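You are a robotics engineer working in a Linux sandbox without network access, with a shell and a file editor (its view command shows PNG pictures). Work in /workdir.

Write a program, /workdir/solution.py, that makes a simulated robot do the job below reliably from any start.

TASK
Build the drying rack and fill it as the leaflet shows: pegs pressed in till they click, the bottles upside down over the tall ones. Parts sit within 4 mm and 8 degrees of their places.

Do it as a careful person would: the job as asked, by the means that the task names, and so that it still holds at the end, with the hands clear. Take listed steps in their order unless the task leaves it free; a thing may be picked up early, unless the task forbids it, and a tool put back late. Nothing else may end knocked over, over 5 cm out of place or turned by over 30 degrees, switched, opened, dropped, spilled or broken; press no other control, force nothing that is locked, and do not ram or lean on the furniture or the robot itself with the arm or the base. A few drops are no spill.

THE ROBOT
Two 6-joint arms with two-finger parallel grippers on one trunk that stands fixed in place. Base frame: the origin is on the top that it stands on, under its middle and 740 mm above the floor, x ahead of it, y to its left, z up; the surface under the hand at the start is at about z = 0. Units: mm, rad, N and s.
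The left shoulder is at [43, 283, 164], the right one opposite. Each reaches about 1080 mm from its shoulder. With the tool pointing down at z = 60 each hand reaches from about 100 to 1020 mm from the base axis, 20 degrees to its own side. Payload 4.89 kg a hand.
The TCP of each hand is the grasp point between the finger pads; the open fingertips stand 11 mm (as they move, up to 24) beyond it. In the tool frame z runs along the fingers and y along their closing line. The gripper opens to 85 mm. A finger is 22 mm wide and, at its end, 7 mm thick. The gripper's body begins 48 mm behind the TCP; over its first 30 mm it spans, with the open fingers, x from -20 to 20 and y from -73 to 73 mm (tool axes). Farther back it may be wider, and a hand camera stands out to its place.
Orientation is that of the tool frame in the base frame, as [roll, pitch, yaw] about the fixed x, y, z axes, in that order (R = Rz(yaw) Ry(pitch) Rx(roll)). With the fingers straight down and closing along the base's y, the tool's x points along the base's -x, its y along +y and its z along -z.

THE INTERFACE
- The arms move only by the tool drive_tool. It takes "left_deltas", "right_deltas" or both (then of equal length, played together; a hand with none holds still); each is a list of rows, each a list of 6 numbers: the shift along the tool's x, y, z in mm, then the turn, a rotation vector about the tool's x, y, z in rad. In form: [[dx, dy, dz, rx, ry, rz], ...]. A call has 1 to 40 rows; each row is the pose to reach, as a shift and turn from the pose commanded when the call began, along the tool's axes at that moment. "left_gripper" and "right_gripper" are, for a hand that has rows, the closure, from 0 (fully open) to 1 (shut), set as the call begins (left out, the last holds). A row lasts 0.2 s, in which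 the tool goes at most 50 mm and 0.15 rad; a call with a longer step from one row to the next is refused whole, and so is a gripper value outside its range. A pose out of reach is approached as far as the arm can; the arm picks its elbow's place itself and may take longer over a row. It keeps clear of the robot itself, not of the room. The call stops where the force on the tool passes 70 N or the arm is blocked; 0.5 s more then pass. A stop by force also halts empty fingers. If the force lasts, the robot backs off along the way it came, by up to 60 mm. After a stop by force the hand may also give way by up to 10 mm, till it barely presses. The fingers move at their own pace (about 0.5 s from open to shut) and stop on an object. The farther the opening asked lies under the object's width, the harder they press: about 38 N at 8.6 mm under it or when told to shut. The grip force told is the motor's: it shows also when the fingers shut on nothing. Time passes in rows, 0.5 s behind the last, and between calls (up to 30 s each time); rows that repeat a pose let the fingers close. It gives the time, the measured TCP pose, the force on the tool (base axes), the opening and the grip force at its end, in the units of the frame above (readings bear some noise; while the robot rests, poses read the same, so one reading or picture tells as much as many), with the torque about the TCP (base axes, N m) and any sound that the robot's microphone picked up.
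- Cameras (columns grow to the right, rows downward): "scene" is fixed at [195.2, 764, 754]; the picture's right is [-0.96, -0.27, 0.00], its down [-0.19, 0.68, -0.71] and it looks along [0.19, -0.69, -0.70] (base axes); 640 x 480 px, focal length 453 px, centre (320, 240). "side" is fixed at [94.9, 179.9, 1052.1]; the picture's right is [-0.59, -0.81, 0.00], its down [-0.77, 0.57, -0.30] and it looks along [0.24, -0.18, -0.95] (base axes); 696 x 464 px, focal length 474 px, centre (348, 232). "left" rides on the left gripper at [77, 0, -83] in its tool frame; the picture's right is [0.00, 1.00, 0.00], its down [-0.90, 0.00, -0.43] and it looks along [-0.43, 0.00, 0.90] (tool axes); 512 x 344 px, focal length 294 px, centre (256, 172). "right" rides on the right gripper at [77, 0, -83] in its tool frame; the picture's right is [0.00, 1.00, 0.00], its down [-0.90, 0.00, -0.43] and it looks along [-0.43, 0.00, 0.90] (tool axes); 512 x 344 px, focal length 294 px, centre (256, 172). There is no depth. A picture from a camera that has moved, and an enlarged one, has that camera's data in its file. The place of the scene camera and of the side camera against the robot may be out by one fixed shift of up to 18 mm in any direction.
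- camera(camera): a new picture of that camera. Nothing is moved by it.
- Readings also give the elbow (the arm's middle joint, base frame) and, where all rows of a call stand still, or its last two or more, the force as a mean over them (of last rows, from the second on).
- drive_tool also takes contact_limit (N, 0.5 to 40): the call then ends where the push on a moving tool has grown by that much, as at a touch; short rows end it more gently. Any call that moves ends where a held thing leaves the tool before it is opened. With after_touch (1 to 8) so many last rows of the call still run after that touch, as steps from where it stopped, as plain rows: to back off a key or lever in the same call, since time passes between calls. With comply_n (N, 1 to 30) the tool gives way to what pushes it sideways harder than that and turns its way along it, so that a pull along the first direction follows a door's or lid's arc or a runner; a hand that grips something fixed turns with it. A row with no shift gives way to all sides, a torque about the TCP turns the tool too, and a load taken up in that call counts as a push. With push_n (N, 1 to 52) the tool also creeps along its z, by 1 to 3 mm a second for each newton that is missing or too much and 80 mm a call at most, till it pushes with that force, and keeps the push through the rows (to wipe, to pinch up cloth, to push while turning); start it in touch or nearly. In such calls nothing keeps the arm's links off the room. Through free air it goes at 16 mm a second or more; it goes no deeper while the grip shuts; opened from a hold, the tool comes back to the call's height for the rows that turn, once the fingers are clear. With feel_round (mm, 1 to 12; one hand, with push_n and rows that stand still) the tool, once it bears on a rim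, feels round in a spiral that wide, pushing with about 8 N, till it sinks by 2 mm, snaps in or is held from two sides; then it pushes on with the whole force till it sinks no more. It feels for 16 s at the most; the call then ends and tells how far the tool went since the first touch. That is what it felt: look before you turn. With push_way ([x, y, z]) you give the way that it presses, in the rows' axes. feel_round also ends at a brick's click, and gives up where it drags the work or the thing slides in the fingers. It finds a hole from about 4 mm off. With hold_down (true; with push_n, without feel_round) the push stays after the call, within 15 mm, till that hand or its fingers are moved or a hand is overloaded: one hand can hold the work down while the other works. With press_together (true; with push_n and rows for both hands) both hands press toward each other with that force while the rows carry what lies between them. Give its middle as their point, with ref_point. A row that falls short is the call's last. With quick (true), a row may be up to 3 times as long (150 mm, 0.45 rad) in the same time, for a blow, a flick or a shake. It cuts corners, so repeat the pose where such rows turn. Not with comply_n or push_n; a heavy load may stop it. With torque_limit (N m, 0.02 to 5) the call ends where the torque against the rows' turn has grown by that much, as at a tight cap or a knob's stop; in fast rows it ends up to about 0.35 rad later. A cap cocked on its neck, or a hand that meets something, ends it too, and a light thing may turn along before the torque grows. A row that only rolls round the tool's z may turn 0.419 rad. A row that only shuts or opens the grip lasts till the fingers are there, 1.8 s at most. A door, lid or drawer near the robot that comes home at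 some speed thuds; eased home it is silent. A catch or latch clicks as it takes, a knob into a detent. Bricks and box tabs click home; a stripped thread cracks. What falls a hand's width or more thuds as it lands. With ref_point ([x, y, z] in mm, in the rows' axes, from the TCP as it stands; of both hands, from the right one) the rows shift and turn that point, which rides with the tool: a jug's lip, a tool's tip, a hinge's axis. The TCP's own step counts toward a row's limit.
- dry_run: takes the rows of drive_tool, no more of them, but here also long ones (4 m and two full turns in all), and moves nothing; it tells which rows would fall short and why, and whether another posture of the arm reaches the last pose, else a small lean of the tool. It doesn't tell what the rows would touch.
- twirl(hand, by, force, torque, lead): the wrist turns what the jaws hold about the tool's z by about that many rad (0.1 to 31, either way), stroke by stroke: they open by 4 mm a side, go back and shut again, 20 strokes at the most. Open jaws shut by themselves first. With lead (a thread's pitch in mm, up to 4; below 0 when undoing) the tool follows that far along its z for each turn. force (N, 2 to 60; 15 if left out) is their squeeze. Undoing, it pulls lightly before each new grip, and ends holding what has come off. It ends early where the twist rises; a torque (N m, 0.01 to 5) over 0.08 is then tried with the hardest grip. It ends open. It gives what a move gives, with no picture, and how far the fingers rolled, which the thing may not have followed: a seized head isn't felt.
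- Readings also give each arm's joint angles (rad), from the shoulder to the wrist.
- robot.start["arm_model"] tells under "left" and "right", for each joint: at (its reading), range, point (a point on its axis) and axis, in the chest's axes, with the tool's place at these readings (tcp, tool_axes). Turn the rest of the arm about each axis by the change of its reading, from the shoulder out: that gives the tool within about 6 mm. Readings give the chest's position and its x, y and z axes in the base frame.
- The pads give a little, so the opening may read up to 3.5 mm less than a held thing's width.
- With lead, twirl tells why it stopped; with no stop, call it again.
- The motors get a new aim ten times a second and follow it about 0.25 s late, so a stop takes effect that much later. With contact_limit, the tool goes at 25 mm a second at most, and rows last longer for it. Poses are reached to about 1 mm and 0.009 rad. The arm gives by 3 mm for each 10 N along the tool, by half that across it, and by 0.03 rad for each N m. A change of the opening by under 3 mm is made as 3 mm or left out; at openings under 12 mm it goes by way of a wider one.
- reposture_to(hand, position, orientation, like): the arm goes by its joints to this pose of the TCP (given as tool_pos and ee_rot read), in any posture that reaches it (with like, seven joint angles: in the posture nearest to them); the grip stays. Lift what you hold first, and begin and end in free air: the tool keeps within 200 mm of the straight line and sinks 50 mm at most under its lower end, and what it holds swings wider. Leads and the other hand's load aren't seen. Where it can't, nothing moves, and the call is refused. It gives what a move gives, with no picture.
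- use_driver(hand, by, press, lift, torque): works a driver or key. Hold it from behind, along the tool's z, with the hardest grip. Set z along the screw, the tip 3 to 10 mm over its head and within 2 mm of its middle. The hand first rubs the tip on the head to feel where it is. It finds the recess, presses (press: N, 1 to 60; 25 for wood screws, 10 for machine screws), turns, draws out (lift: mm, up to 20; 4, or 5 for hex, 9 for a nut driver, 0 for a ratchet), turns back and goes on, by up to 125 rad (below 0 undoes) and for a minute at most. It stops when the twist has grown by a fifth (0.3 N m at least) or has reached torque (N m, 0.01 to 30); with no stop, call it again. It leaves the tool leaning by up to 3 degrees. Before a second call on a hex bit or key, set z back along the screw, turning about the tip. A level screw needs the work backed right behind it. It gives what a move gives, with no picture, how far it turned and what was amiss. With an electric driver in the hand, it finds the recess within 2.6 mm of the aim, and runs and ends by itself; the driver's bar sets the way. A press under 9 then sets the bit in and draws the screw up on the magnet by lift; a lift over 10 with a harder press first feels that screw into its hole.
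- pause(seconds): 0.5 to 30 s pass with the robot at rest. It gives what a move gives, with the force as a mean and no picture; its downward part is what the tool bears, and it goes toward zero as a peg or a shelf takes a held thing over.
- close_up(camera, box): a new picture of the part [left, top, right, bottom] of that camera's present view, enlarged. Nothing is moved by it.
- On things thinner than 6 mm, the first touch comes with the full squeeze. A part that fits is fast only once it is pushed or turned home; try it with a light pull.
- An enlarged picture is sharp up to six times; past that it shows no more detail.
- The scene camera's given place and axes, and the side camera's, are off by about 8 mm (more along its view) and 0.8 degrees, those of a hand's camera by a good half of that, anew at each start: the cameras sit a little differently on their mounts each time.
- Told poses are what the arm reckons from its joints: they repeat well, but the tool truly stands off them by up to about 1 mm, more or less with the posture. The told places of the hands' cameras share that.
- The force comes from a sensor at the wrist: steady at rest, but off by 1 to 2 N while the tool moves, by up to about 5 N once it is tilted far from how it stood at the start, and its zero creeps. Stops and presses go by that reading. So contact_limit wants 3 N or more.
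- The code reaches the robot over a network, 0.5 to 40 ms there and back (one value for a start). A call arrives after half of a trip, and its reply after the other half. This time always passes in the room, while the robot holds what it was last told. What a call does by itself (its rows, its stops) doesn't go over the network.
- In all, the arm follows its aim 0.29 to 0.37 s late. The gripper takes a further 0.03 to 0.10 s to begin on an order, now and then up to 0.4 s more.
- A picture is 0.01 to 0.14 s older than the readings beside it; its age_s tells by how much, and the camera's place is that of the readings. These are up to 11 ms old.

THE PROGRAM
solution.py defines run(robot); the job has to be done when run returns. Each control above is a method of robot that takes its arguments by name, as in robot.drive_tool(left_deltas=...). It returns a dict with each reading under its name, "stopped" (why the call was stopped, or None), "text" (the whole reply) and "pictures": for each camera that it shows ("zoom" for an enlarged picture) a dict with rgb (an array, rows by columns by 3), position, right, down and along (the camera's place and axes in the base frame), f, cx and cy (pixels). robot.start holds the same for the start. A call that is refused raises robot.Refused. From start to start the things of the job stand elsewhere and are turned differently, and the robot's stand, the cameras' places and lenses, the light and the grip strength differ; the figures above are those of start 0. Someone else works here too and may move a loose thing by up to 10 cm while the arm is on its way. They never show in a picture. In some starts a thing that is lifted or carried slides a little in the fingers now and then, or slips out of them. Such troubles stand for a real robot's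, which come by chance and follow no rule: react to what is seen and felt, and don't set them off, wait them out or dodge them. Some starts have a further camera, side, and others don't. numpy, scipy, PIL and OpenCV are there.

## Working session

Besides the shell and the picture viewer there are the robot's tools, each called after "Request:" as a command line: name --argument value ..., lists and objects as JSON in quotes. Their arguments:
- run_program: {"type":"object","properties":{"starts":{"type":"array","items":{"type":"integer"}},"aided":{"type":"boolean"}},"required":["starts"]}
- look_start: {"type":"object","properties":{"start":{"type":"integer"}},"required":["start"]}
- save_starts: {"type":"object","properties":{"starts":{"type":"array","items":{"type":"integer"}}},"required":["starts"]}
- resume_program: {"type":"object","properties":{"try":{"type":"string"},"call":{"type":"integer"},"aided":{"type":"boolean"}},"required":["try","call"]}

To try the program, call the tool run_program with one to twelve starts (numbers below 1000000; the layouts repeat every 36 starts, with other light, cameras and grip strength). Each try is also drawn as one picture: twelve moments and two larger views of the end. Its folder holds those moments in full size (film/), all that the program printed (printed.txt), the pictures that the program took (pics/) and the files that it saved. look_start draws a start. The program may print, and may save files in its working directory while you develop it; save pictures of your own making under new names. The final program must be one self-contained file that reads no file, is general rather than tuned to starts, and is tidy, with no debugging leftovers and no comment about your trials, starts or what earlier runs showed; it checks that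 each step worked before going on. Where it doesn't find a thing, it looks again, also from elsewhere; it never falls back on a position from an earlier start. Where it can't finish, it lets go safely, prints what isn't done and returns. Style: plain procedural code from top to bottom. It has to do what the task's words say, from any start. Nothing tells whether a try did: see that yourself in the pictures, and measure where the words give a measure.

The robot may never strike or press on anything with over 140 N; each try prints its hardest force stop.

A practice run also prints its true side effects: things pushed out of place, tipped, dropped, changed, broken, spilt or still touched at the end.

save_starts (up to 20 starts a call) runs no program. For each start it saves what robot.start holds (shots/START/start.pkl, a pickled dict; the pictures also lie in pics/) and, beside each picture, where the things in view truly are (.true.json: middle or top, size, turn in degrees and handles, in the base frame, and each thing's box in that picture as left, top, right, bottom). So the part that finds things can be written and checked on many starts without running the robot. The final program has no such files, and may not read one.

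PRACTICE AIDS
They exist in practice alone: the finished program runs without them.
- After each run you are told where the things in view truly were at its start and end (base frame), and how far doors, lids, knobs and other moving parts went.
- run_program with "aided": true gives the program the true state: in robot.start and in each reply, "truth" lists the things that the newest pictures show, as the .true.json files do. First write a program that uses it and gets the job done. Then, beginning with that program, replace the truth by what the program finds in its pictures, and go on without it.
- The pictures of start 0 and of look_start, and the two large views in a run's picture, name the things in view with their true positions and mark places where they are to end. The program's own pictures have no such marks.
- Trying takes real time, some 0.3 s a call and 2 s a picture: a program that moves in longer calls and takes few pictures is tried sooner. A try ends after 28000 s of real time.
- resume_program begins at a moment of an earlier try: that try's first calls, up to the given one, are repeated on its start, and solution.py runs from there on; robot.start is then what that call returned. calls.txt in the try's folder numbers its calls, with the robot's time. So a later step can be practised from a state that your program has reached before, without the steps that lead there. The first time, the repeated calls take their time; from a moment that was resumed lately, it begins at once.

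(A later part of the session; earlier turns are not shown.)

```bash
cd /workdir && cat dev/p3_vision.py dev/p4_finding.py
```

```text
# ---------------------------------------------------------------- pictures

def close_up(hand, corner, size):
    """An enlarged part of a hand camera's picture."""
    area = [float(v) for v in np.r_[corner, np.add(corner, size)]]
    return job["robot"].close_up(camera=hand, box=area)["pictures"]["zoom"]


def make_view(hand, shot, rgb):
    """A picture with its camera, and with the pixels marked that show the robot itself."""
    view = {"hand": hand, "rgb": rgb, "mount": frame(shot["position"], shot["along"], shot["right"]),
            "f": shot["f"], "centre": np.array([shot["cx"], shot["cy"]]) - 0.5, "maps": {},
            "smooth": cv2.GaussianBlur(rgb.astype(np.float32), (0, 0), 0.8)}
    eye, shapes = camera(view)[:3, 3], []
    for arm in HANDS:
        middles, radii, limb, limbs = arm_balls(arm, posture(arm), gap(arm))
        base = np.linspace(*limbs[0, 0], 5)
        for middle, radius in zip(np.r_[middles[0, limb < 9], base], np.r_[radii[limb < 9], [LIMB_RADII[0] + 12] * 5]):
            distance = np.linalg.norm(middle - eye)
            if distance > radius + 6:
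                spread = (radius + 1) / np.sqrt(distance ** 2 - (radius + 1) ** 2)
                shapes.append(apply(frame(eye, middle - eye), (distance - radius) * (spread * ROUND + Z)))
        shapes += [corners(box(tool(arm), np.add(spans, (-1.2, 1.2)))) for spans in finger_boxes(gap(arm))]
    view["depth"] = paint(view, shapes + [corners(solid) for solid in MAST[:2]])
    view["robot"] = view["depth"] > 0
    return view


def wide_view(hand):
    """All that a hand camera sees, at twice its resolution."""
    half = PICTURE / 2
    tiles = [[close_up(hand, half * (column, row), half) for column in (0, 1)] for row in (0, 1)]
    return make_view(hand, tiles[0][0], np.vstack([np.hstack([tile["rgb"] for tile in row]) for row in tiles]))


def near_view(hand, points, border=12.0):
    """A close picture of the place of some points."""
    lens = {"hand": hand, "mount": tool(hand) @ CAMERA, "f": job["focal"][hand], "centre": PICTURE / 2}
    pixels, scale = project(lens, points)
    low = np.clip(pixels.min(0) - border / scale.min(), 0, PICTURE)
    high = np.clip(pixels.max(0) + border / scale.min(), 0, PICTURE)
    size = PICTURE * np.clip(((high - low) / PICTURE).max(), 0.25, 1)
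    shot = close_up(hand, np.clip((low + high - size) / 2, 0, PICTURE - size), size)
    return make_view(hand, shot, shot["rgb"])


def camera(view):
    return view["mount"] @ job["correction"][view["hand"]]


def project(view, points):
    """Where points appear in a view, and how many mm a pixel spans there."""
    local = apply(np.linalg.inv(camera(view)), points)
    scale = np.maximum(local[..., 2], 3.0) / view["f"]
    return view["centre"] + local[..., :2] / scale[..., None], scale


def on_level(view, pixels, height):
    """The points at this height that appear at these pixels."""
    pose = camera(view)
    rays = ((np.asarray(pixels) - view["centre"]) / view["f"]) @ pose[:3, :2].T + pose[:3, 2]
    return pose[:3, 3] + rays * (height - pose[2, 3]) / np.minimum(rays[..., 2:], -0.02)


def corners(solid):
    """Points round a solid."""
    outer = np.r_[ROUND - Z, ROUND + Z] if solid[15] else np.array(list(itertools.product((-1, 1), repeat=3)))
    return solid[:3] + (outer * solid[12:15]) @ solid[3:12].reshape(3, 3)


def paint(view, shapes):
    """For each pixel, how far ahead the nearest of some convex shapes begins that covers it; 0 where none does."""
    depth, inward = np.zeros(view["rgb"].shape[:2], np.uint16), np.linalg.inv(camera(view))
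    for local in sorted((apply(inward, points) for points in shapes), key=lambda local: -local[:, 2].min()):
        if unit(local.mean(0))[2] > 0.1:
            pixels = np.clip(view["centre"] + view["f"] * local[:, :2] / np.maximum(local[:, 2:], 1), -2e4, 2e4)
            cv2.fillConvexPoly(depth, cv2.convexHull(np.int32(pixels * 8)), max(local[:, 2].min(), 1), cv2.LINE_8, 3)
    return depth


def sample(image, pixels):
    pixels = np.float32(pixels)
    return cv2.remap(image, pixels[..., 0], pixels[..., 1], cv2.INTER_LINEAR, borderMode=cv2.BORDER_REPLICATE)


def colour_map(view, colour):
    """From 0 to 1, how surely each pixel has a colour. In shade or in glare, the pale blue is never sure."""
    if colour not in view["maps"]:
        red, green, blue = cv2.split(view["smooth"] * np.float32(job["balance"][view["hand"]]))
        total = red + green + blue + 12
        levels = red[::4, ::4]
        light = red / (np.median(levels[levels >= 0.4 * np.percentile(levels, 85)]) + 0.1)
        redness, yellowness = (red - green) / total, (red + green - 2 * blue) / total
        bounds = [a * redness + b * yellowness + c * light + d for a, b, c, d in COLOURS[colour]]
        least, most = 0, 1
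        if colour == "blue":
            least, most = 0.5 * colour_map(view, "shaded blue"), 1 - np.float32(view["smooth"][..., 0] > GLARE) / 2
        view["maps"][colour] = np.clip(np.min(bounds, 0) + 0.5, least, most)
    return view["maps"][colour]


# ---------------------------------------------------------------- outlines

def round_outline(outline, eye, spacing):
    """Points on the visible outline of a turned part, and the outward normals of its surface there."""
    profile = np.array(outline, float)
    bore = profile[:, 1].min() if np.array_equal(profile[0], profile[-1]) else 0.0
    outer = profile[:2] if bore else profile
    if not bore:
        profile = np.r_[[(profile[0, 0], 0)], profile, [(profile[-1, 0], 0)]]
    slopes = np.diff(profile, axis=0)
    normals = unit(slopes[:, ::-1] * (-1, 1))
    away, bearing = np.hypot(*eye[:2]), np.arctan2(eye[1], eye[0])
    found = []
    for i, (start, slope, normal) in enumerate(zip(profile, slopes, normals)):
        level = normal @ start - normal[0] * eye[2]
        if abs(level) < abs(normal[1]) * away and start[1] > bore:
            count = int(np.linalg.norm(slope) / spacing)
            for place in start + slope * ((np.arange(count) + 0.5) / max(count, 1))[:, None]:
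                found += [np.r_[place, normal, side * np.arccos(level / normal[1] / away)] for side in (1, -1)]
        if start[1] > 0 and slopes[i - 1, 1] * slope[0] > slopes[i - 1, 0] * slope[1]:
            turns = np.linspace(-np.pi, np.pi, int(2 * np.pi * start[1] / spacing) + 6, endpoint=False)
            sight = np.column_stack([np.full(len(turns), eye[2]), away * np.cos(turns)]) - start
            before, after = sight @ normals[i - 1], sight @ normal
            mixed = np.abs(after)[:, None] * normals[i - 1] + np.abs(before)[:, None] * normal
            found += [np.r_[start, unit(m), t] for m, t in zip(mixed[before * after < 0], turns[before * after < 0])]
    height, radius, up, out, around = np.array(found).reshape(-1, 5).T
    outward = np.column_stack([np.cos(around + bearing), np.sin(around + bearing), 0 * around])
    points, normals = outward * radius[:, None] + np.outer(height, Z), outward * out[:, None] + np.outer(up, Z)
    reach = np.linspace(-1, 1, 61)[:, None] * np.hypot(outer[-1, 0], 2 * outer[:, 1].max())
    rays = (points + 0.6 * normals)[:, None] + reach * unit(eye - points)[:, None]
    across = np.hypot(rays[..., 0], rays[..., 1])
    clear = ~((across >= bore) & (across < np.interp(rays[..., 2], *outer.T, left=0, right=0))).any(1)
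    return points[clear], normals[clear]


def flat_outline(half, low, high, eye, spacing):
    """Points on the outline of a flat block, short of its corners, and the outward normals there."""
    points, normals = [], []
    for (across, along), side in itertools.product(((0, 1), (1, 0)), (1, -1)):
        outward, lengthwise = side * np.eye(3)[across], np.eye(3)[along]
        middle = outward * half[across] + Z * (low if eye @ outward > half[across] else high)
        normal = unit(np.cross(lengthwise, eye - middle))
        for place in np.arange(12 - half[along], half[along] - 12, spacing):
            points.append(middle + place * lengthwise)
            normals.append(normal * np.sign(normal @ outward))
    return np.array(points), np.array(normals)


def outlines(thing, eye):
    """The outlines of a thing as seen from a point of its own frame: points, normals and colour of each."""
    kind = thing["kind"]
    if kind in BLOCKS:
        found = [flat_outline(*BLOCKS[kind], eye, 6.0) + (COLOUR[kind],)]
        for colour, sockets in (("yellow", YELLOW_SOCKETS), ("green", GREEN_SOCKETS)) if kind == "deck" else ():
            for place in np.column_stack([sockets, np.zeros(len(sockets))]):
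                points, normals = round_outline(SOCKET, eye - place, 2.5)
                found.append((points + place, normals, colour))
        return found
    foot = Z * LENGTH[kind] / 2
    points, normals = round_outline(OUTLINES[kind], eye + foot, 1.2 + LENGTH[kind] / 60)
    plain = points[:, 2] < (BRISTLES if kind == "brush" else np.inf)
    found = [(points[plain] - foot, normals[plain], COLOUR[kind]), (points[~plain] - foot, normals[~plain], None)]
    for end, radius in MOUTHS.get(kind, ()):
        if eye[2] * end > LENGTH[kind] / 2 + 0.4 * np.hypot(*eye[:2]):
            ring = np.r_[ROUND, apply(turn(np.pi / 24 * Z), ROUND)] if kind in RINGS else ROUND
            points = radius * ring + end * foot
            normals = unit(np.cross(np.cross(Z, ring), eye - points))
            found.append((points, -normals * np.sign((normals * ring).sum(1))[:, None], None))
    return found


def find_edges(thing, view, solids, reach):
    """Look across the outlines of a thing for edges, up to reach mm to either side.

    Gives the outline points that are in sight, their normals, how far outside of each the edge lies, how clear
    the edge is, and how well the colours fit on its two sides; and the share of the points that is in sight.
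    """
    pose, eye = thing["pose"], camera(view)[:3, 3]
    parts = outlines(thing, apply(np.linalg.inv(pose), [eye])[0])
    points = apply(pose, np.concatenate([part[0] for part in parts]))
    normals = np.concatenate([part[1] for part in parts]) @ pose[:3, :3].T
    pixels, scale = project(view, points)
    seen = ((pixels > 4) & (pixels < np.array(view["rgb"].shape[1::-1]) - 5)).all(1)
    cover = view["depth"][tuple(np.int32(pixels[seen]).T[::-1])]
    seen[seen] = (cover == 0) | (cover > scale[seen] * view["f"])
    if seen.any():
        rays = points[seen, None] + unit(eye - points[seen])[:, None] * np.geomspace(2, 170, 36)[:, None]
        seen[seen] = distances(rays, solids).min(1) > -1.0
    if seen.sum() < 6:
        return np.zeros((0, 3)), np.zeros((0, 3)), np.zeros(0), np.zeros(0), np.zeros(0), 0.0
    across = project(view, points + normals)[0] - pixels
    step = np.maximum(reach / 8, 0.6 * scale)
    offsets = np.arange(-12, 13)
    lines = pixels[:, None] + (step[:, None] * offsets)[..., None] * across[:, None]
    rgb = sample(view["smooth"], lines)
    change = np.linalg.norm(rgb[:, 2:] - rgb[:, :-2], axis=-1) / (rgb[:, 1:-1].mean(-1) + 25)
    inside, contrast, core = np.full((len(points), 19), 0.6), np.ones((len(points), 19)), np.zeros(len(points))
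    ends = np.cumsum([len(part[0]) for part in parts])
    for (part, _, colour), end in zip(parts, ends):
        if colour and len(part):
            some = slice(end - len(part), end)
            member = sample(colour_map(view, colour), lines[some])
            inside[some] = np.maximum(member[:, :-6], member[:, 1:-5])
            contrast[some] = 1 - 0.8 * np.minimum(member[:, 6:], member[:, 5:-1])
            core[some] = sample(colour_map(view, colour), (pixels - 2.2 * across)[None, some])[0]
    peak = (change[:, 2:-2] >= change[:, 1:-3]) & (change[:, 2:-2] >= change[:, 3:-1])
    clear = change[:, 2:-2] / (change[:, 2:-2] + 0.12) * peak
    near = np.exp(-0.5 * (step[:, None] * offsets[3:-3] / np.maximum(reach, 2 * scale)[:, None]) ** 2)
    best, rows = np.argmax(clear * (inside * contrast + 0.2) * near, 1), np.arange(len(points))
    before, top, after = [change[rows, best + k] for k in (1, 2, 3)]
    outside = (best - 9 + np.clip((after - before) / (4 * top - 2 * before - 2 * after + 1e-6), -0.5, 0.5)) * step
    fits = np.maximum(inside[rows, best], 0.6 * core) * contrast[rows, best]
    return points[seen], normals[seen], outside[seen], clear[rows, best][seen], fits[seen], seen.mean()


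def fit(thing, views, reaches=(5, 3, 2, 1.2, 1.2), doubt=(30, 30, 4, 0.15), calibrating=False):
    """A copy of the thing, moved till its outlines lie on the edges in the views, with marks for that match.

    doubt tells how far it may be from its given pose: along x, y and z, and in tilt. When calibrating, the
    camera of the views is corrected along with it. The marks are "match" and "in sight", from 0 to 1.
    """
    start, thing, hand = thing["pose"], dict(thing), views[0]["hand"]
    others = [other for other in job["things"]
              if other["kind"] != thing["kind"]
              or len(SEATS.get(other["kind"], ())) > 1 and np.linalg.norm(place_of(other) - start[:3, 3]) > 9]
    others += [held(arm) for arm, load in job["load"].items() if load and load["kind"] != thing["kind"]]
    solids = job["fixtures"] + [solid for other in others for solid in part_solids(other)]
    solids = [solid for solid in solids if solid[2] + solid[14] > 12 and thing["kind"] != "leaflet"]
    mounting = np.array([8, 8, 8, 0.03, 0.03, 0.03]) * (calibrating or 1e-6)
    trust = 1 / np.r_[doubt[:3], doubt[3], doubt[3], 1.0, mounting]
    for reach in reaches:
        pose = thing["pose"]
        moved = np.r_[pose[:3, 3] - start[:3, 3], Rotation.from_matrix(pose[:3, :3] @ start[:3, :3].T).as_rotvec(),
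                      np.hstack(steps(np.eye(4), job["correction"][hand])) * calibrating]
        rows, gaps, marks = [np.diag(trust)], [-trust * moved], []
        for view in views:
            points, normals, outside, clear, fits, share = find_edges(thing, view, solids, reach)
            lens, blur = camera(view), 0.45 + 0.5 * project(view, pose[None, :3, 3])[1][0]
            weight = clear * (fits + 0.2) / (1 + (outside / (0.3 * reach + 0.5 * blur)) ** 2)
            weight = np.sqrt(weight / (len(points) + 30)) * 5 / blur
            slopes = [normals, np.cross(points - pose[:3, 3], normals),
                      -normals @ lens[:3, :3], -np.cross(points - lens[:3, 3], normals) @ lens[:3, :3]]
            rows.append(np.hstack(slopes) * weight[:, None])
            gaps.append(outside * weight)
            hits = np.minimum(clear / 0.4, 1) * (0.3 + 0.7 * np.minimum(fits / 0.6, 1))
            marks.append((hits @ np.exp(-0.5 * (outside / blur) ** 2) / (len(points) + 2), share))
        change = np.linalg.lstsq(np.vstack(rows), np.hstack(gaps), rcond=None)[0]
        thing["pose"] = turn(change[3:6], pose[:3, 3] + change[:3]) @ shifted(pose, -pose[:3, 3])
        if calibrating:
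            job["correction"][hand] = job["correction"][hand] @ turn(change[9:], change[6:9])
    matches, shares = np.array(marks).T
    thing["match"], thing["in sight"] = matches @ shares / (shares.sum() + 1e-6), shares.max()
< truncated lines 256-261 >
... known(kind):
    return [thing for thing in job["things"] if thing["kind"] == kind]


def loose(kind=None):
    """The parts that are not yet in their places."""
    return [thing for thing in job["things"] if "views" in thing and kind in (None, thing["kind"])]


def place_of(thing):
    return thing["pose"][:3, 3]


def held(hand):
    load = job["load"][hand]
    return {"kind": load["kind"], "pose": tool(hand) @ load["grip"]}


def forget(thing):
    job["things"] = [other for other in job["things"] if other is not thing]


def is_clear(thing):
    return thing["match"] > 0.5 and thing["in sight"] > 0.45


def upended(thing):
    return dict(thing, pose=thing["pose"] @ turn(np.pi * X))


def blobs(mask, least):
    """The pixels of each patch of a mask that is not too small, the largest first."""
    _, labels, stats, _ = cv2.connectedComponentsWithStats(np.uint8(mask))
    found = []
    for label in np.argsort(-stats[1:, 4])[:(stats[1:, 4] > least).sum()] + 1:
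        left, top, width, height = stats[label, :4]
        found.append(np.argwhere(labels[top:top + height, left:left + width] == label)[:, ::-1] + (left, top))
    return found


def find_tray(view):
    """The tray, if all of it shows; or None."""
    for pixels in blobs((colour_map(view, "teal") > 0.5) & ~view["robot"], 3000)[:1]:
        middle, size, degrees = cv2.minAreaRect(np.float32(on_level(view, pixels, TRAY_RIM)[:, :2]))
        short = turn(np.radians(degrees + 90 * (size[0] > size[1])) * Z)[:3, 0]
        tray = {"kind": "tray", "pose": frame(np.r_[middle, 0], Z, short * np.sign(short[0]))}
        tray = fit(tray, [view], (8, 5, 3, 2), (30, 30, 4, 0.001))
        return tray if is_clear(tray) and np.allclose(sorted(size), np.multiply(TRAY_HALF, 2), atol=25) else None
    return None


def find_deck(view, level=BOARD[2][1] + DECK_THICKNESS):
    """The deck, by the pattern of its sockets, with its face at about this height; or None."""
    spots = [[on_level(view, pixels.mean(0), level + SOCKET_HEIGHT) for pixels in
              blobs((colour_map(view, colour) > 0.5) & ~view["robot"], 40)[:20]] for colour in ("yellow", "green")]
    poses = []
    for yellow, green, a, b in itertools.product(*spots, SOCKET_TOPS[:4], SOCKET_TOPS[4:]):
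        if abs(np.linalg.norm(green - yellow) - np.linalg.norm(b - a)) < 9:
            pose = frame((green + yellow) / 2, Z, green - yellow) @ np.linalg.inv(frame((a + b) / 2, Z, b - a))
            farther = np.linalg.norm(b - a) / np.linalg.norm(green - yellow) - 1
            poses.append(shifted(pose, farther * ((green + yellow) / 2 - camera(view)[:3, 3])))
    if not poses:
        return None
    pixels = project(view, apply(np.array(poses), (SOCKET_TOPS[:, None] + 5.5 * ROUND[::3]).reshape(-1, 3)))[0]
    votes = (sample(colour_map(view, "yellow"), pixels[:, :32]).sum(1)
             + sample(colour_map(view, "green"), pixels[:, 32:]).sum(1))
    deck = fit({"kind": "deck", "pose": poses[np.argmax(votes)]}, [view], (8, 6, 4, 3, 2), (30, 30, 15, 0.15))
    return deck if is_clear(deck) and votes.max() > 22 else None


def find_leaflet(views):
    """Note where the leaflet leans behind the tray; or, if no view tells, all the room that it may take."""
    tries = [{"kind": "leaflet", "pose": job["board"] @ frame(LEAFLET_MIDDLE + y * Y, LEAFLET_FACING)}
             for y in range(-90, 91, 30)]
    fits = [fit(leaflet, views, (25, 15, 8, 4, 2), (20, 40, 2, 0.01)) for leaflet in tries if views]
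    fits = sorted((leaflet for leaflet in fits if leaflet["match"] > 0.3), key=lambda leaflet: -leaflet["match"])
    for leaflet in known("leaflet"):
        forget(leaflet)
    job["things"] += fits[:1] or [tries[0], tries[-1]]


def silhouette(view, thing, only_coloured=False):
    """A mask of the pixels that a part covers."""
    kind = thing["kind"]
    rims = [apply(thing["pose"], radius * ROUND + (height - LENGTH[kind] / 2) * Z) for height, radius in OUTLINES[kind]]
    if only_coloured and kind in RINGS:
        hole = np.logical_and(paint(view, [rims[2]]), paint(view, [rims[3]]))
        return np.uint8((paint(view, [np.r_[rims[0], rims[1]]]) > 0) & ~hole)
    parts = [np.r_[a, b] for a, b in zip(rims, rims[1:])]
    if only_coloured and kind == "brush":
        return np.uint8((paint(view, parts[:1]) > 0) & (paint(view, parts[2:]) == 0))
    return np.uint8(paint(view, parts) > 0)


def ground(point):
    """The height of the deck, a rail, the board or the table under a point."""
    floors = [(deck["pose"], [(-h, h) for h in DECK_HALF], place_of(deck)[2]) for deck in known("deck")]
    floors += [(job["board"], spans[:2], spans[2][1]) for spans in RAILS + [BOARD]]
    for pose, spans, height in floors:
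        if all(low < value < high for value, (low, high) in zip(apply(np.linalg.inv(pose), [point])[0], spans)):
            return height
    return 0.0


def settle(thing):
    """Take the noise out of the pose of a lying peg, a flat ring or the standing brush, as they rest on the ground."""
    kind, axis = thing["kind"], thing["pose"][:3, 2]
    stands = kind in RINGS + ("brush",) and axis[2] > 0.98
    if thing["views"] and (stands or "peg" in kind and abs(axis[2]) < 0.2):
        height, axis = (LENGTH[kind] / 2, Z) if stands else (RADIUS[kind], axis * (1, 1, 0))
        pose = frame(np.r_[place_of(thing)[:2], ground(place_of(thing)) + height], axis)
        resting = fit(dict(thing, pose=pose), thing["views"], (3, 2, 1.2), (5, 5, 0.05, 0.001))
        ends = apply(resting["pose"], np.outer((-0.4, 0.4), LENGTH[kind] * Z))
        if (agrees(thing, resting, 25 if kind == "brush" else 5, 12) and resting["match"] > thing["match"] - 0.08
                and (stands or distances(ends, job["fixtures"]).min() > 3)):
            thing.update(resting)


def slide_onto(view, thing, evidence, pixels):
    """Slide a part over the table till its shape best covers a patch of its colour; gives a score and the part."""
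    shape = silhouette(view, thing, only_coloured=True)
    left, top, width, tall = cv2.boundingRect(shape)
    (middle,), (scale,) = project(view, [place_of(thing)])
    shrink = min(1.0, scale / (1.0 if thing["kind"] in RINGS else RADIUS[thing["kind"]] / 5))
    if min(width, tall) * shrink < 4:
        return 0.0, thing
    low, high = np.maximum(pixels.min(0) - (width, tall), 0), pixels.max(0) + (width, tall)
    patch, shape = [cv2.resize(np.float32(image), None, None, shrink, shrink, cv2.INTER_AREA) for image in
                    (evidence[low[1]:high[1], low[0]:high[0]], shape[top:top + tall, left:left + width])]
    shape = np.pad(shape, 4)
    whole = cv2.fillConvexPoly(shape.copy(), cv2.convexHull(cv2.findNonZero(shape)), 1)
    band = cv2.dilate(whole, np.ones((5, 5))) - whole
    response = cv2.filter2D(patch, -1, shape / shape.sum() - 0.6 * band / band.sum(), anchor=(4, 4),
                            borderType=cv2.BORDER_CONSTANT)
    _, score, _, corner = cv2.minMaxLoc(response)
    place = on_level(view, middle + np.divide(corner, shrink) + low - (left, top), place_of(thing)[2])
    covered = min(shape.sum() / shrink ** 2 / len(pixels), 1)
    return score + 0.1 * covered, dict(thing, pose=shifted(thing["pose"], place - place_of(thing)))


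def guesses(view, kind, evidence, pixels):
    """Ways for a part to stand or lie that would explain a patch of its colour."""
    def guess(axis, middle):
        height = LENGTH[kind] / 2 if axis[2] else RADIUS[kind]
        floor = ground(on_level(view, middle, DECK_LEVEL / 2 + height))
        place = on_level(view, middle, floor + height)
        return slide_onto(view, {"kind": kind, "pose": frame(place, axis)}, evidence, pixels)

    lying = sorted((guess(axis, pixels.mean(0)) for axis in ROUND[:12]), key=lambda entry: -entry[0])
    found = [guess(thing["pose"][:3, 2], project(view, [place_of(thing)])[0][0])
             for _, thing in [guess(Z, pixels.mean(0))] + lying[:2]]
    return [thing for score, thing in found if score > max(0.33, max(entry[0] for entry in found) - 0.2)]


def best_fit(candidates, views):
    """The best of some poses of a part, each tried both ways round, though a slim one never stands on its tip.

    A poor fit is tried again from nearby.
    """
    def best_of(things):
        things = things + [upended(thing) for thing in things if thing["kind"] not in RINGS + ("deck",)]
        things = [thing for thing in things if thing["kind"] not in SLIM or thing["pose"][2, 2] > -0.85]
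        return max((fit(thing, views) for thing in things), key=lambda thing: thing["match"] + 0.2 * thing["in sight"])

    best = best_of(candidates)
    if best["kind"] == "collar" and best["match"] < 0.85:
        return best_of([best] + [dict(thing, pose=shifted(thing["pose"], 3.5 * way))
                                 for thing in candidates for way in ROUND[::4]])
    if abs(best["pose"][2, 2]) < 0.5 and (best["kind"] == "brush" or 0.4 < best["match"] < 0.75):
        return best_of([dict(best, pose=best["pose"] @ turn(0 * Z, by * Z)) for by in (0, -8, 8, -16, 16)])
    return best


def mouth_end(holder, view):
    """1 if the dark mouth of the holder is at its top, -1 if it is at the other end, 0 if the view does not tell."""
    pose, half = fit(holder, [view], (3, 2, 1.2), (3, 3, 3, 0.1))["pose"], LENGTH["holder"] / 2
    eye = apply(np.linalg.inv(pose), [camera(view)[:3, 3]])[0]
    pixels = project(view, apply(pose, np.sign(eye[2]) * half * Z + np.multiply.outer((11, 14.5), ROUND)))[0]
    shows = sample(np.pad(colour_map(view, "teal") * ~view["robot"], 1), pixels + 1)[1] > 0.5
    if abs(eye[2]) < half + 0.22 * np.hypot(*eye[:2]) or shows.mean() < 0.75:
        return 0
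    inside, rim = sample(view["smooth"], pixels).sum(-1) + 10
    return np.sign(eye[2] * (np.median(rim / inside) - 1.3))


def right_way_round(thing, views):
    """A part, or the same upended if the views show it so. The holder is told by its mouth alone."""
    if thing["kind"] != "holder":
        return best_fit([thing], views)
    return upended(thing) if sum(mouth_end(thing, view) for view in views) < 0 else thing


def is_on_table(point):
    x, y, _ = apply(np.linalg.inv(job["board"]), [point])[0]
    return -370 < x < 400 and abs(y) < 590 and np.hypot(*point[:2]) > 80


def is_on_deck(thing):
    places = [apply(np.linalg.inv(deck["pose"]), [place_of(thing)])[0] for deck in known("deck") if deck is not thing]
    return any((np.abs(place[:2]) < np.add(DECK_HALF, 10)).all() for place in places)


def detect(view, kind, explained):
    """Add the parts of a kind that show in a view outside the explained pixels, and mark their pixels too."""
    member = colour_map(view, COLOUR[kind])
    for pixels in blobs((member > 0.5) | view["robot"], 25) if COLOUR[kind] == "black" else ():
        explained[tuple(pixels.T[::-1])] |= view["robot"][tuple(pixels.T[::-1])].any()
    for _ in range(2):
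        count = len(job["things"])
        for pixels in blobs((member > 0.5) & ~explained, 25)[:25]:
            place = on_level(view, pixels.mean(0), 20)
            area = (~explained[tuple(pixels.T[::-1])]).sum() * project(view, [place])[1][0] ** 2
            if not (0.4 * RADIUS[kind] ** 2 + 70 < area < 60000 and is_on_table(place)):
                continue
            candidates = guesses(view, kind, np.where(explained, 0, member - 0.5), pixels)
            thing = best_fit(candidates, [view]) if candidates else None
            if thing is None or not is_clear(thing) or not is_on_table(place_of(thing)):
                continue
            taken = [solid for other in known(kind) for solid in part_solids(other)] if kind in RINGS else room_solids()
            if distances(thing["pose"][None, :3, 3], taken)[0] > LENGTH[kind] / 2 * (kind in RINGS) - 2:
                job["things"].append(dict(thing, views=[view]))
                explained |= cv2.dilate(silhouette(view, thing), np.ones((5, 5))) > 0
        if len(job["things"]) == count:
            break


def scan(view):
    """Bring what is known of the loose parts up to date with a view. Till a camera is calibrated, it only
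    serves to find the deck."""
    if view["hand"] in job["calibrated"]:
        follow_board(view)
        for thing in loose():
            again = fit(thing, [view], (4, 2, 1.5), (4, 4, 3, 0.1))
            if is_clear(again):
                thing["views"] = thing["views"][-1:] + [view]
                thing.update(fit(thing, thing["views"], (3, 2, 1.2)))
            elif again["in sight"] > 0.7 and again["match"] < 0.35:
                forget(thing)
            elif again["in sight"] > 0.45 and len(thing["views"]) == 1 and is_on_deck(thing):
                forget(thing)
    deck = None if known("deck") else find_deck(view)
    if deck is not None:
        job["things"].append(dict(deck, views=[]))
    if view["hand"] not in job["calibrated"] or not known("deck"):
        return
    follow_deck()
    explained = view["robot"].copy()
    for thing in job["things"]:
        if thing["kind"] in OUTLINES:
            mask = silhouette(view, thing)
        else:
            coloured = {"deck": slice(2, None), "tray": slice(5 if loose("deck") else 4)}.get(thing["kind"], slice(1))
            mask = paint(view, [corners(solid) for solid in part_solids(thing)[coloured]])
        explained |= cv2.dilate(mask, np.ones((5, 5))) > 0
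    for kind in ("bottle", "brush", "green peg", "holder", "yellow peg", "seal", "collar"):
        detect(view, kind, explained)
    view["maps"].clear()


def balance_colours(view, tray):
    """Take the colour cast of a camera from the bare board beside the tray."""
    spots = [(x, y, BOARD[2][1]) for x in np.r_[-118:-85:8, 90:180:8] for y in range(-120, 121, 8)]
    pixels = np.int32(project(view, apply(tray["pose"], spots))[0])
    pixels = pixels[((pixels >= 0) & (pixels < view["rgb"].shape[1::-1])).all(1)]
    wood = np.median(view["rgb"][tuple(pixels.T[::-1])][~view["robot"][tuple(pixels.T[::-1])]], 0)
    job["balance"][view["hand"]] = WOOD * wood[1] / wood
    view["maps"].clear()


def set_fixtures(pose):
    """The table, the furniture and all that is fixed on the board, from the pose of the tray's place on it."""
    job["board"] = pose = shifted(pose, -pose[2, 3] * Z)
    job["fixtures"] = [box(np.eye(4), ((-900, 900), (-2000, 2000), (-100, 0)))]
    job["fixtures"] += [box(pose, spans) for spans in [BOARD] + RAILS + CHOCKS + FURNITURE]
    job["fixtures"] += [cylinder(*apply(pose, [(x, y, 0), (x, y, top)]), radius) for x, y, radius, top in STANDS]


def follow_board(view):
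    """The tray has some play on the board, and the board on the table; so the board's own edges are looked for."""
    middle = frame(np.mean(BOARD[0]) * X)
    board = fit({"kind": "board", "pose": job["board"] @ middle}, [view], (6, 4, 2), (2, 2, 0.01, 0.0001))
    if board["match"] > 0.4 and board["in sight"] > 0.15:
        set_fixtures(board["pose"] @ np.linalg.inv(middle))
```

```bash
cd /workdir && cat dev/p5_planning.py dev/off.py dev/ed.py lg.sh
```

```text
# ---------------------------------------------------------------- choosing how to look, grip and hand over

def viewpoint(hand, point, distance, tilt, dislike=None):
    """A posture from which a hand camera sees a point, and one for the other arm; or None.

    The line of sight is about tilt degrees off the vertical. dislike gives a cost for poses of the camera.
    """
    tilts = np.unique(np.clip(tilt + np.array([-15, 0, 15, 30]), 0, 80))
    choices = [(lean, np.sin(np.radians(lean)) * way + np.cos(np.radians(lean)) * Z, heading)
               for lean in tilts for way in ROUND[::2 if lean else 24] for heading in ROUND[::2]]
    lenses = np.array([frame(point + distance * sight, -sight, heading) for _, sight, heading in choices]) @ turn(-0.1 * X)
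    joints = inverse(hand, lenses @ np.linalg.inv(CAMERA))
    costs = effort(posture(hand), joints) + np.abs([choice[0] - tilt for choice in choices]) / 6
    costs = np.where(in_range(joints), costs + (dislike(lenses) if dislike else 0), np.inf)
    order = np.argsort(costs)[:np.isfinite(costs).sum()]
    shares, room = np.linspace(0.1, 1 - 30 / distance, 14), room_solids()
    rays = lenses[:, None, :3, 3] + shares[:, None] * (point - lenses[:, None, :3, 3])
    for parked in itertools.chain([posture(OTHER[hand])], () if job["load"][OTHER[hand]] else parkings(OTHER[hand])):
        other = other_arm(hand, parked)
        for some in np.array_split(order, len(order) // 40 + 1):
            limbs = forward(hand, joints[some])[1]
            arms = [limb_distances(rays[some], limbs[:, i]) - LIMB_RADII[i] for i in range(5)]
            some = some[(np.min(arms + [distances(rays[some], other[0])], 0) > 30 * shares).all(1)
                        & (distances(rays[some], room + other[1]) > 0).all(1)] if len(some) else some
            if len(some):
                free = leeway(hand, joints[some], FULL_GAP, room, other, travelling=True)
                good = (free[:, :4].min(1) >= 0) & (free[:, 4] > -40)
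                if good.any():
                    return joints[some[good][0]], parked
    return None


def look_from(hand, point, distance, tilt, dislike=None):
    """Turn a hand camera to a point; tells whether that could be done."""
    found = None if job["load"][hand] else viewpoint(hand, np.array(point, float), distance, tilt, dislike)
    return found is not None and try_travel(hand, found[0], FULL_GAP, found[1])


@functools.lru_cache(None)
def grips(kind):
    """Ways to hold a part: its poses in the tool frame, and for each how poor the hold is, the angle in degrees
    by which the tool is off the top of the part, and how much of the top is left free."""
    tip = fingertip(WIDTH[kind])
    if kind == "deck":
        poses = np.array([frame((0, 0, tip + height), -Z, side * Y) for height in (9, 15, 20) for side in (1, -1)])
        return poses @ turn(0 * Z, -np.mean(TAB[0]) * X), np.arange(6) // 2, np.zeros(6), np.zeros(6)
    if kind == "seal":
        poses = np.array([frame((0, 0, tip - depth), -Z) for depth in (2.7, 2.0)])
        return poses, np.array([0, 4]), np.zeros(2), np.zeros(2)
    length, (low, high) = LENGTH[kind], SHANK[kind]
    pitches = np.array([0, 180] + [side * pitch for pitch in (15, 30, 45, 55, 65, 78, 90, 102, 115, 125, 135, 150, 165)
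                                   for side in (1, -1)])
    depths = np.r_[-4:6, 7, 10, 14, 18] if RADIUS[kind] < 8 else np.r_[0:5, 6, 9, 12, 15, 18, 22]
    choices = np.array(list(itertools.product(pitches, np.arange(0, length + 1, max(length // 16, 2)), depths)), float)
    pitch, height, depth = choices.T
    axes = np.outer(np.sin(np.radians(pitch)), X) - np.outer(np.cos(np.radians(pitch)), Z)
    places = np.outer(tip - depth, Z) + (length / 2 - height)[:, None] * axes
    _, first = np.unique(np.column_stack([pitch, places]).round(), axis=0, return_index=True)
    poses = turn(np.outer(np.pi - np.radians(pitch[first]), Y), places[first])
    heights = np.arange(low + 0.25, high, 0.5)
    line = apply(poses, np.outer(heights - length / 2, Z))
    covered = (np.abs(line[..., 0]) < 10.5) & (line[..., 2] < tip - 0.7) & (line[..., 2] > tip - 36)
    bite, middle = covered.sum(1) / 2, (covered * heights).sum(1) / np.maximum(covered.sum(1), 1)
    inside = np.where(covered, np.minimum(tip - line[..., 2], 11 - np.abs(line[..., 0])), 0).max(1)
    mean_depth = (covered * (tip - line[..., 2])).sum(1) / np.maximum(covered.sum(1), 1)
    local = np.linalg.inv(poses)
    palm = palm_room(local, WIDTH[kind], part_solids({"kind": kind, "pose": np.eye(4)}))
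    free_top = length / 2 - apply(local, finger_points(WIDTH[kind])[:, :3])[..., 2].max(1)
    poor = (2.5 * np.maximum(1 - bite / min(high - low, 26), 0) + np.abs(middle - length / 2) / 60
            + 2 * np.maximum(1 - inside / min(0.7 * RADIUS[kind], 10), 0) + 2.5 * np.maximum(3 - mean_depth, 0))
    good = (bite >= LEAST_BITE[kind]) & (inside > 2.2) & (palm > 1)
    return poses[good], poor[good], np.abs(pitch[first][good]), free_top[good]


def end_grips(kind):
    """The same for ways to hold a short part by its two ends, which only serve to move it elsewhere."""
    side, offset, depth = np.array(list(itertools.product((1, -1), np.arange(-9, 10, 1.5), np.arange(8, 14.5, 0.5)))).T
    places = np.outer(offset, X) + np.outer(fingertip(LENGTH[kind]) + RADIUS[kind] - depth, Z)
    poses = turn(np.outer(side * np.pi / 2, X), places)
    return poses, (offset / 7) ** 2 + np.abs(12.5 - depth) / 2, np.full(len(side), 90.0), np.zeros(len(side))


def width_in(kind, grip):
    """The width of a part between the pads."""
    return LENGTH[kind] if abs(grip[1, 2]) > 0.7 else WIDTH[kind]


def lead_in(pose, rise):
    """Poses of the tool from a part's place outward: straight up first, then back along the tool."""
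    ups = np.array([up * Z for up in np.linspace(0, rise, int(rise / 16) + 2)])
    backs = rise * Z - np.outer(np.linspace(0, max(115 - rise, 20), 4)[1:], pose[:3, 2])
    return np.array([shifted(pose, offset) for offset in np.r_[ups, backs]])


def reaches(hand, poses, opening, room):
    """The postures of an arm along these poses, and one for the other arm; or None if it cannot go there."""
    joints = inverse(hand, poses)
    if in_range(joints).all() and leeway(hand, joints, opening, room).min() >= 0:
        parked = aside(hand, joints, opening)
        if parked is not None:
            return joints, parked
    return None


def finger_room(poses, opening, solids):
    """How far the fingers at each pose are from the solids."""
    return distances(apply(poses, finger_points(opening)[:, :3]), solids).min(1)


def palm_room(poses, opening, solids):
    """The same for the rest of the gripper."""
    balls = hand_balls(opening)
    return (distances(apply(poses, balls[:, :3]), solids) - balls[:, 3]).min(1)


def spins(kind, count=24):
    return turn(np.outer(np.arange(1 if kind == "deck" else count) * 2 * np.pi / count, Z))


def ways_to_put(hand, kind, grip, target):
    """How a hand can bring a part that it holds to its place, the best way first."""
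    room, poses = room_solids(), target @ spins(kind) @ np.linalg.inv(grip)
    joints = inverse(hand, poses)
    for play_room in (8, 4.5):
        opening = WIDTH[kind] + play_room
        spare = finger_room(shifted(poses, 1.5 * Z), opening + 6, room)
        costs = np.where(in_range(joints), effort(posture(hand), joints) - 0.5 * np.minimum(spare, 3), np.inf)
        for index in np.argsort(costs)[:np.isfinite(costs).sum()]:
            found = reaches(hand, shifted(lead_in(poses[index], LEAD_IN[kind]), 1.0 * Z), opening, room)
            if found is not None:
                yield {"pose": poses[index], "opening": opening, "joints": found[0], "parked": found[1]}


def ways_to_take(thing, play_room, by_ends):
    """Grips on a lying or standing part that leave the fingers room, with the hand, the use and the cost of each."""
    kind, room, axis = thing["kind"], room_solids(but=thing), thing["pose"][:3, 2]
    holds, poor, pitch, free_top = end_grips(kind) if by_ends else grips(kind)
    heading = Z if abs(axis[2]) < 0.9 else (thing["pose"] if kind == "deck" else job["board"])[:3, 0]
    is_cornered = distances(thing["pose"][None, :3, 3], FEET)[0] < 50
    poses = frame(place_of(thing), axis, heading) @ spins(kind, 72 if is_cornered else 24)
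    poses = poses[:, None] @ np.linalg.inv(holds)
    lean = np.degrees(np.arccos(np.clip(-poses[..., 2, 2], -1, 1)))
    spin, hold = np.nonzero((lean < (72 if is_cornered else 62)) & (np.abs(poses[..., 2, 1]) < (0.6 if kind not in RINGS else 0.3)))
    width = width_in(kind, holds[0])
    tips = [(x, y, fingertip(width)) for x in (-11, 11) for y in (-width / 2, width / 2)]
    low = distances(apply(poses[spin, hold], tips), room + FEET).min(1) < 0
    spin, hold = spin[~low], hold[~low]
    poses, lean, opening = poses[spin, hold], lean[spin, hold], width + play_room
    cramped = (play_room < 8) + (0.4 * np.maximum(6 - finger_room(poses, opening, FEET), 0) if is_cornered else 0)
    wanted_top = min(0.4 * LENGTH.get(kind, np.inf), 40)
    uses = {"put": np.where(pitch <= MOST_PITCH[kind], (pitch / 22) ** 2, np.inf),
            "hand over": np.where(free_top > 0.7 * wanted_top, 4 + 5 * np.maximum(1 - free_top / wanted_top, 0), np.inf),
            "lay aside": np.full(len(holds), 30.0)}
    groups = spin * 1000 + np.unique(holds[:, :3, 2].round(2), axis=0, return_inverse=True)[1].ravel()[hold]
    spare, options = np.full(len(poses), np.nan), []
    for use, extra in uses.items():
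        costs = poor[hold] + extra[hold] + cramped + (lean / 30) ** 2 + 6 * poses[:, 2, 1] ** 2
        order = np.argsort(costs)[:np.isfinite(costs).sum()]
        for group in np.unique(groups[order]):
            members = order[groups[order] == group]
            for some in np.array_split(members, len(members) // 12 + 1):
                new = some[np.isnan(spare[some])]
                if len(new):
                    tight = np.min([finger_room(poses[new], opening, room + FEET), palm_room(poses[new], opening, FEET),
                                    palm_room(poses[new], opening, room) - 3], 0) < 1
                    spare[new] = np.where(tight, -1, finger_room(shifted(poses[new], 3 * Z), opening + 5, room))
                if (spare[some] > -1).any():
                    total = np.where(spare[some] > -1, costs[some] - 0.3 * np.minimum(spare[some], 2), np.inf)
                    options.append((total.min(), use, poses[some[np.argmin(total)]], holds[hold[some[np.argmin(total)]]]))
                    break
    ways = []
    for hand in HANDS if options else ():
        joints = inverse(hand, np.array([option[2] for option in options]))
        strains = 0.25 * effort(PARKED[0], joints) + 10 * np.maximum(0.9 - joints[:, 2], 0)
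        ways += [{"cost": cost + strain, "use": use, "pose": pose, "grip": grip, "hand": hand, "opening": opening}
                 for (cost, use, pose, grip), strain, fine in zip(options, strains, in_range(joints)) if fine]
    return ways


def way_to_hand_over(giver, kind, grip, target):
    """Where and how the other hand can take a part over, so that it can then put it in; or None."""
    taker, opening = OTHER[giver], WIDTH[kind] + 10
    holds, poor, pitch, _ = [column[grips(kind)[2] <= min(MOST_PITCH[kind], 45)] for column in grips(kind)]
    relative = ((grip @ spins(kind, 8))[:, None] @ np.linalg.inv(holds)).reshape(-1, 4, 4)
    holds, crossed = np.tile(holds, (8, 1, 1)), np.abs(relative[:, 1, 1])
    order = np.argsort(np.tile(poor + (pitch / 15) ** 2, 8) + 0.5 * crossed)
    giving = gripper_solids(np.eye(4), WIDTH[kind] + 4) + gripper_solids(np.eye(4), opening)
    random, room, tried = job["random"], room_solids(), []
    backs = turn(0 * ROUND[:4], np.outer([0, -20, -45, -70], Z))
    for some in np.array_split(order, len(order) // 150 + 1):
        some = some[finger_room(relative[some], opening - 4, giving) > 2.5]
        for index in some[palm_room(relative[some], opening, giving) > 5] if len(some) else ():
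            if len(tried) > 7:
                return None
            if any(np.allclose(relative[index, :3, :3], earlier, atol=0.01) for earlier in tried):
                continue
            tried.append(relative[index, :3, :3])
            put = next(ways_to_put(taker, kind, holds[index], target), None)
            if put is None:
                continue
            places = random.uniform((270, -200, 230), (470, 200, 420), (5000, 3))
            poses = turn(Rotation.random(5000, random).as_rotvec(), places) @ np.linalg.inv(grip)
            mine, yours = inverse(giver, poses), inverse(taker, poses @ relative[index])
            costs = effort(PARKED[0], mine) + effort(put["joints"][-1], yours)
            costs = np.where(in_range(mine) & in_range(yours), costs, np.inf)
            for pose in poses[np.argsort(costs)[:min(np.isfinite(costs).sum(), 40)]]:
                mine, yours = inverse(giver, pose @ backs), inverse(taker, pose @ relative[index] @ backs)
                if not (in_range(mine - 0.08) & in_range(mine + 0.08) & in_range(yours - 0.08) & in_range(yours + 0.08)).all():
                    continue
                free = np.r_[leeway(giver, mine, opening, room, other_arm(giver, yours[0], opening)),
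                             leeway(taker, yours, opening, room, other_arm(taker, mine[0], opening))]
                if free[:, 0].min() > 15 and free[:, 1:3].min() > 5 and free[:, 3].min() > 0:
                    return {"giver": mine[0], "taker": yours[-1], "grip": holds[index], "opening": opening,
                            "relative": relative[index]}
    return None


def way_to_lay_aside(hand, kind, grip):
    """How a hand can put a part down on a free piece of the board, as steadily as its grip allows; or None."""
    room, opening = room_solids(), width_in(kind, grip) + 8
    spots = apply(job["board"], [(x, y, BOARD[2][1]) for x in range(-70, 141, 15) for y in range(-350, 351, 25)])
    upright, balls = [solid for solid in room if solid[2] + solid[14] > 7], part_balls({"kind": kind})
    clearance = distances(spots + 12 * Z, upright)
    half = np.hypot(*DECK_HALF) if kind == "deck" else LENGTH[kind] / 2 + RADIUS[kind]
    spots = spots[np.argsort(np.abs(spots[:, 1]) / 10 - np.minimum(clearance, half + 50))[:12]]
    for slope in np.radians(STEADY[kind]):
        axes = np.cos(slope) * ROUND[::2] + np.sin(slope) * Z
        parts = np.array([frame(0 * Z, axis, Z if abs(slope) < 1.5 else way) for axis, way in zip(axes, ROUND[::2])])
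        poses = (parts[:, None] @ spins(kind, 24 if abs(slope) < 1.5 else 1) @ np.linalg.inv(grip)).reshape(-1, 4, 4)
        poses = poses[np.argsort(poses[:, 2, 2])[:min((poses[:, 2, 2] < -0.55).sum(), 24)]]
        height = DECK_THICKNESS if kind == "deck" else LENGTH[kind] / 2 * abs(np.sin(slope)) + RADIUS[kind] * np.cos(slope)
        for spot, pose in itertools.product(spots, poses):
            lowest = apply(pose, finger_points(opening - 8)[:, :3])[:, 2].min()
            pose = shifted(pose, spot + max(height, -lowest) * Z)
            if (distances(apply(pose @ grip, balls[:, :3]), upright) < balls[:, 3]).any():
                continue
            found = reaches(hand, shifted(lead_in(pose, 40), 2 * Z), opening, room)
            if found is not None:
                return {"pose": pose, "opening": opening, "joints": found[0], "parked": found[1]}
    return None


def has_failed(way):
    """Whether much the same way to take a part is to blame for too many troubles."""
    return sum(tried["blame"] for tried in job["tried"] if tried["hand"] == way["hand"]
               and np.allclose(tried["pose"][:3], way["pose"][:3], atol=(0.1, 0.1, 0.1, 20))) >= 1


def plan(thing, target):
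    """The best way to take a part such that it can be brought to its target, or else laid aside; or None."""
    kind, room, fallback, tries = thing["kind"], room_solids(but=thing), None, 0
    for by_ends in (False, True) if LENGTH.get(kind, FULL_GAP) < 70 else (False,):
        ways = ways_to_take(thing, 8, by_ends) + ways_to_take(thing, 4.5, by_ends)
        ways = [way for way in ways if target is not None or way["use"] == "lay aside"]
        for way in sorted(ways, key=lambda way: way["cost"]):
            if way["use"] == "hand over" and tries > 20 or way["use"] == "lay aside" and fallback or has_failed(way):
                continue
            for way["rise"] in (LEAD_IN[kind], 4) if distances(way["pose"][None, :3, 3], FEET) < 40 else (LEAD_IN[kind],):
                found = reaches(way["hand"], lead_in(way["pose"], way["rise"]), way["opening"], room)
                if found is not None:
                    break
            else:
                continue
            way["joints"], way["parked"] = found
            if way["use"] == "lay aside":
                fallback = way
                continue
            tries += way["use"] == "hand over"
            kept = job["things"]
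            forget(thing)
            if way["use"] == "put":
                onward = next(ways_to_put(way["hand"], kind, way["grip"], target), None)
            else:
                onward = way_to_hand_over(way["hand"], kind, way["grip"], target)
            job["things"] = kept
            if onward is not None:
                return way
    return fallback
# offline harness
import sys,time; sys.path.insert(0,'/workdir/dev'); sys.path.insert(0,'/workdir')
from vs import *
import os
for p in sorted(glob.glob('/workdir/dev/p[0-9]_*.py')): exec(compile(open(p).read(),p,'exec'))
np.set_printoptions(suppress=True,precision=2,linewidth=170)
def reset():
    job.clear(); job.update(tried=[],things=[],fixtures=[],load={h:None for h in HANDS},random=np.random.default_rng(0),correction={h:np.eye(4) for h in HANDS},balance={h:np.ones(3) for h in HANDS},focal={h:293.9 for h in HANDS})
reset()
def from_shot(p):
    now={}
    for h in HANDS:
        now[h+'_tool_pos']=p['tool'][h][:3,3]; now[h+'_ee_rot']=Rotation.from_matrix(p['tool'][h][:3,:3]).as_euler('xyz'); now[h+'_joint angles']=np.insert(p['q'][h],2,0); now[h+'_finger_gap']=p['gap'][h]
    job['now']=now; return make_view(p['cam'],p,p['rgb'])
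def from_view(v):
    job['now']=v['now']; m=v['mount']
    w=make_view(v['hand'],dict(position=m[:3,3],along=m[:3,2],right=m[:3,0],f=v['f'],cx=v['centre'][0],cy=v['centre'][1]),v['rgb']); return w
def draw(view,things,reach=1.2,crop=None,up=1):
    im=view['rgb'].copy(); e=cv2.morphologyEx(view['robot'].astype(np.uint8),cv2.MORPH_GRADIENT,np.ones((3,3)))>0; im[e]=(255,0,255)
    im=cv2.resize(im,None,fx=up,fy=up,interpolation=cv2.INTER_CUBIC); allp=[]
    for t in things:
        P,N,o,c,f,sh=find_edges(t,view,[],reach)
        if not len(P): continue
        for p,q,cc in zip(project(view,P)[0],project(view,P+N*o[:,None])[0],c):
            cv2.circle(im,tuple(np.int32(((p+.5)*up-.5)*8)),8,(255,0,0),-1,cv2.LINE_AA,3)
        allp.append(project(view,P)[0]*up)
    if crop and allp:
        a=np.concatenate(allp); lo=np.maximum(a.min(0)-crop,0).astype(int); hi=(a.max(0)+crop).astype(int); im=im[lo[1]:hi[1],lo[0]:hi[0]]
    return im
def rv(V,i):
    """replay view i of a run's views.pkl, with the job as it then was"""
    v=V[i]; job.update(now=v['now'],correction=dict(v['correction']),balance=dict(v['balance']),load=dict(v['load']),things=[dict(t) for t in v['things']],calibrated=set(HANDS),lost=None,tried=[])
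    for t in job['things']:
        if 'seat' not in t and t['kind'] in OUTLINES: t['views']=[]
    if known('tray'): set_fixtures(known('tray')[0]['pose'])
    m=v['mount']; rgb=v['rgb'] if v['rgb'].ndim==3 else cv2.imdecode(v['rgb'],1)
    w=make_view(v['hand'],dict(position=m[:3,3],along=m[:3,2],right=m[:3,0],f=v['f'],cx=v['centre'][0]+.5,cy=v['centre'][1]+.5),np.ascontiguousarray(rgb[...,::-1])); w['id']=i; return w
def runviews(r): return pickle.load(open(glob.glob(f'/workdir/runs/{r}*/views.pkl')[0],'rb'))
def crop(v,p,half=70,colour=None,things=()):
    q,s=project(v,[p]); q=q[0]; h=half/s[0]*0.75
    M=np.float32([[160/(2*h),0,-(q[0]-h)*160/(2*h)],[0,160/(2*h),-(q[1]-h)*160/(2*h)]])
    a=cv2.warpAffine(v['rgb'],M,(160,160),flags=cv2.INTER_CUBIC)
    b=np.dstack([cv2.warpAffine(np.uint8(colour_map(v,colour)*255*(1-.6*v['robot'])),M,(160,160))]*3) if colour else a.copy()
    for t in things:
        P=find_edges(t,v,[],1.2)[0]
        for x in (project(v,P)[0]@M[:,:2].T+M[:,2] if len(P) else ()): cv2.circle(b,tuple(np.int32(x*8)),6,(255,0,0),-1,cv2.LINE_AA,3)
    return np.hstack([a,b])
def grid(ims,labels=None,cols=4):
    ims=[np.ascontiguousarray(i) for i in ims]
    for i,im in enumerate(ims): cv2.putText(im,str(labels[i] if labels else i),(3,12),0,0.42,(255,255,0),1,cv2.LINE_AA)
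    ims=ims+[0*ims[0]]*(-len(ims)%cols)
    cv2.imwrite('/workdir/m.png',np.vstack([np.hstack(ims[k:k+cols]) for k in range(0,len(ims),cols)])[...,::-1])
def sees(v,p,b=20):
    q=project(v,[p])[0][0]; H,W=v['rgb'].shape[:2]
    return b<q[0]<W-b and b<q[1]<H-b and not v['robot'][int(q[1]),int(q[0])] and apply(np.linalg.inv(camera(v)),[p])[0,2]>0
def sub(path, old, new, count=1):
    s=open(path).read()
    assert s.count(old)>=1, (path, old[:60])
    open(path,'w').write(s.replace(old,new,count))
def between(path, start, end, new):
    s=open(path).read(); i=s.index(start); j=s.index(end,i+1) if end else len(s)
    open(path,'w').write(s[:i]+new+s[j:])
P1,P2,P3,P4,P5,P6=[f'/workdir/dev/{n}.py' for n in ('p1_geometry','p2_motion','p3_vision','p4_finding','p5_planning','p6_handling')]
#!/bin/bash
# lg.sh run from to
grep -v "^look_round" runs/$1*/log.txt | sed -E 's/  */ /g; s/\[ /[/g; s/ \]/]/g; s/stopped in row [0-9]* \([a-z]* hand\): //; s@hardest press of[^/]*/ stops so far: [0-9]*@@' | grep -Ev "\{(.[a-z]*_gripper.: [0-9.]*|.contact_limit.: [0-9.]*)?\} pos.*\| *$" | cut -c1-200 | grep -n "" | sed -n "$2,$3p"
```

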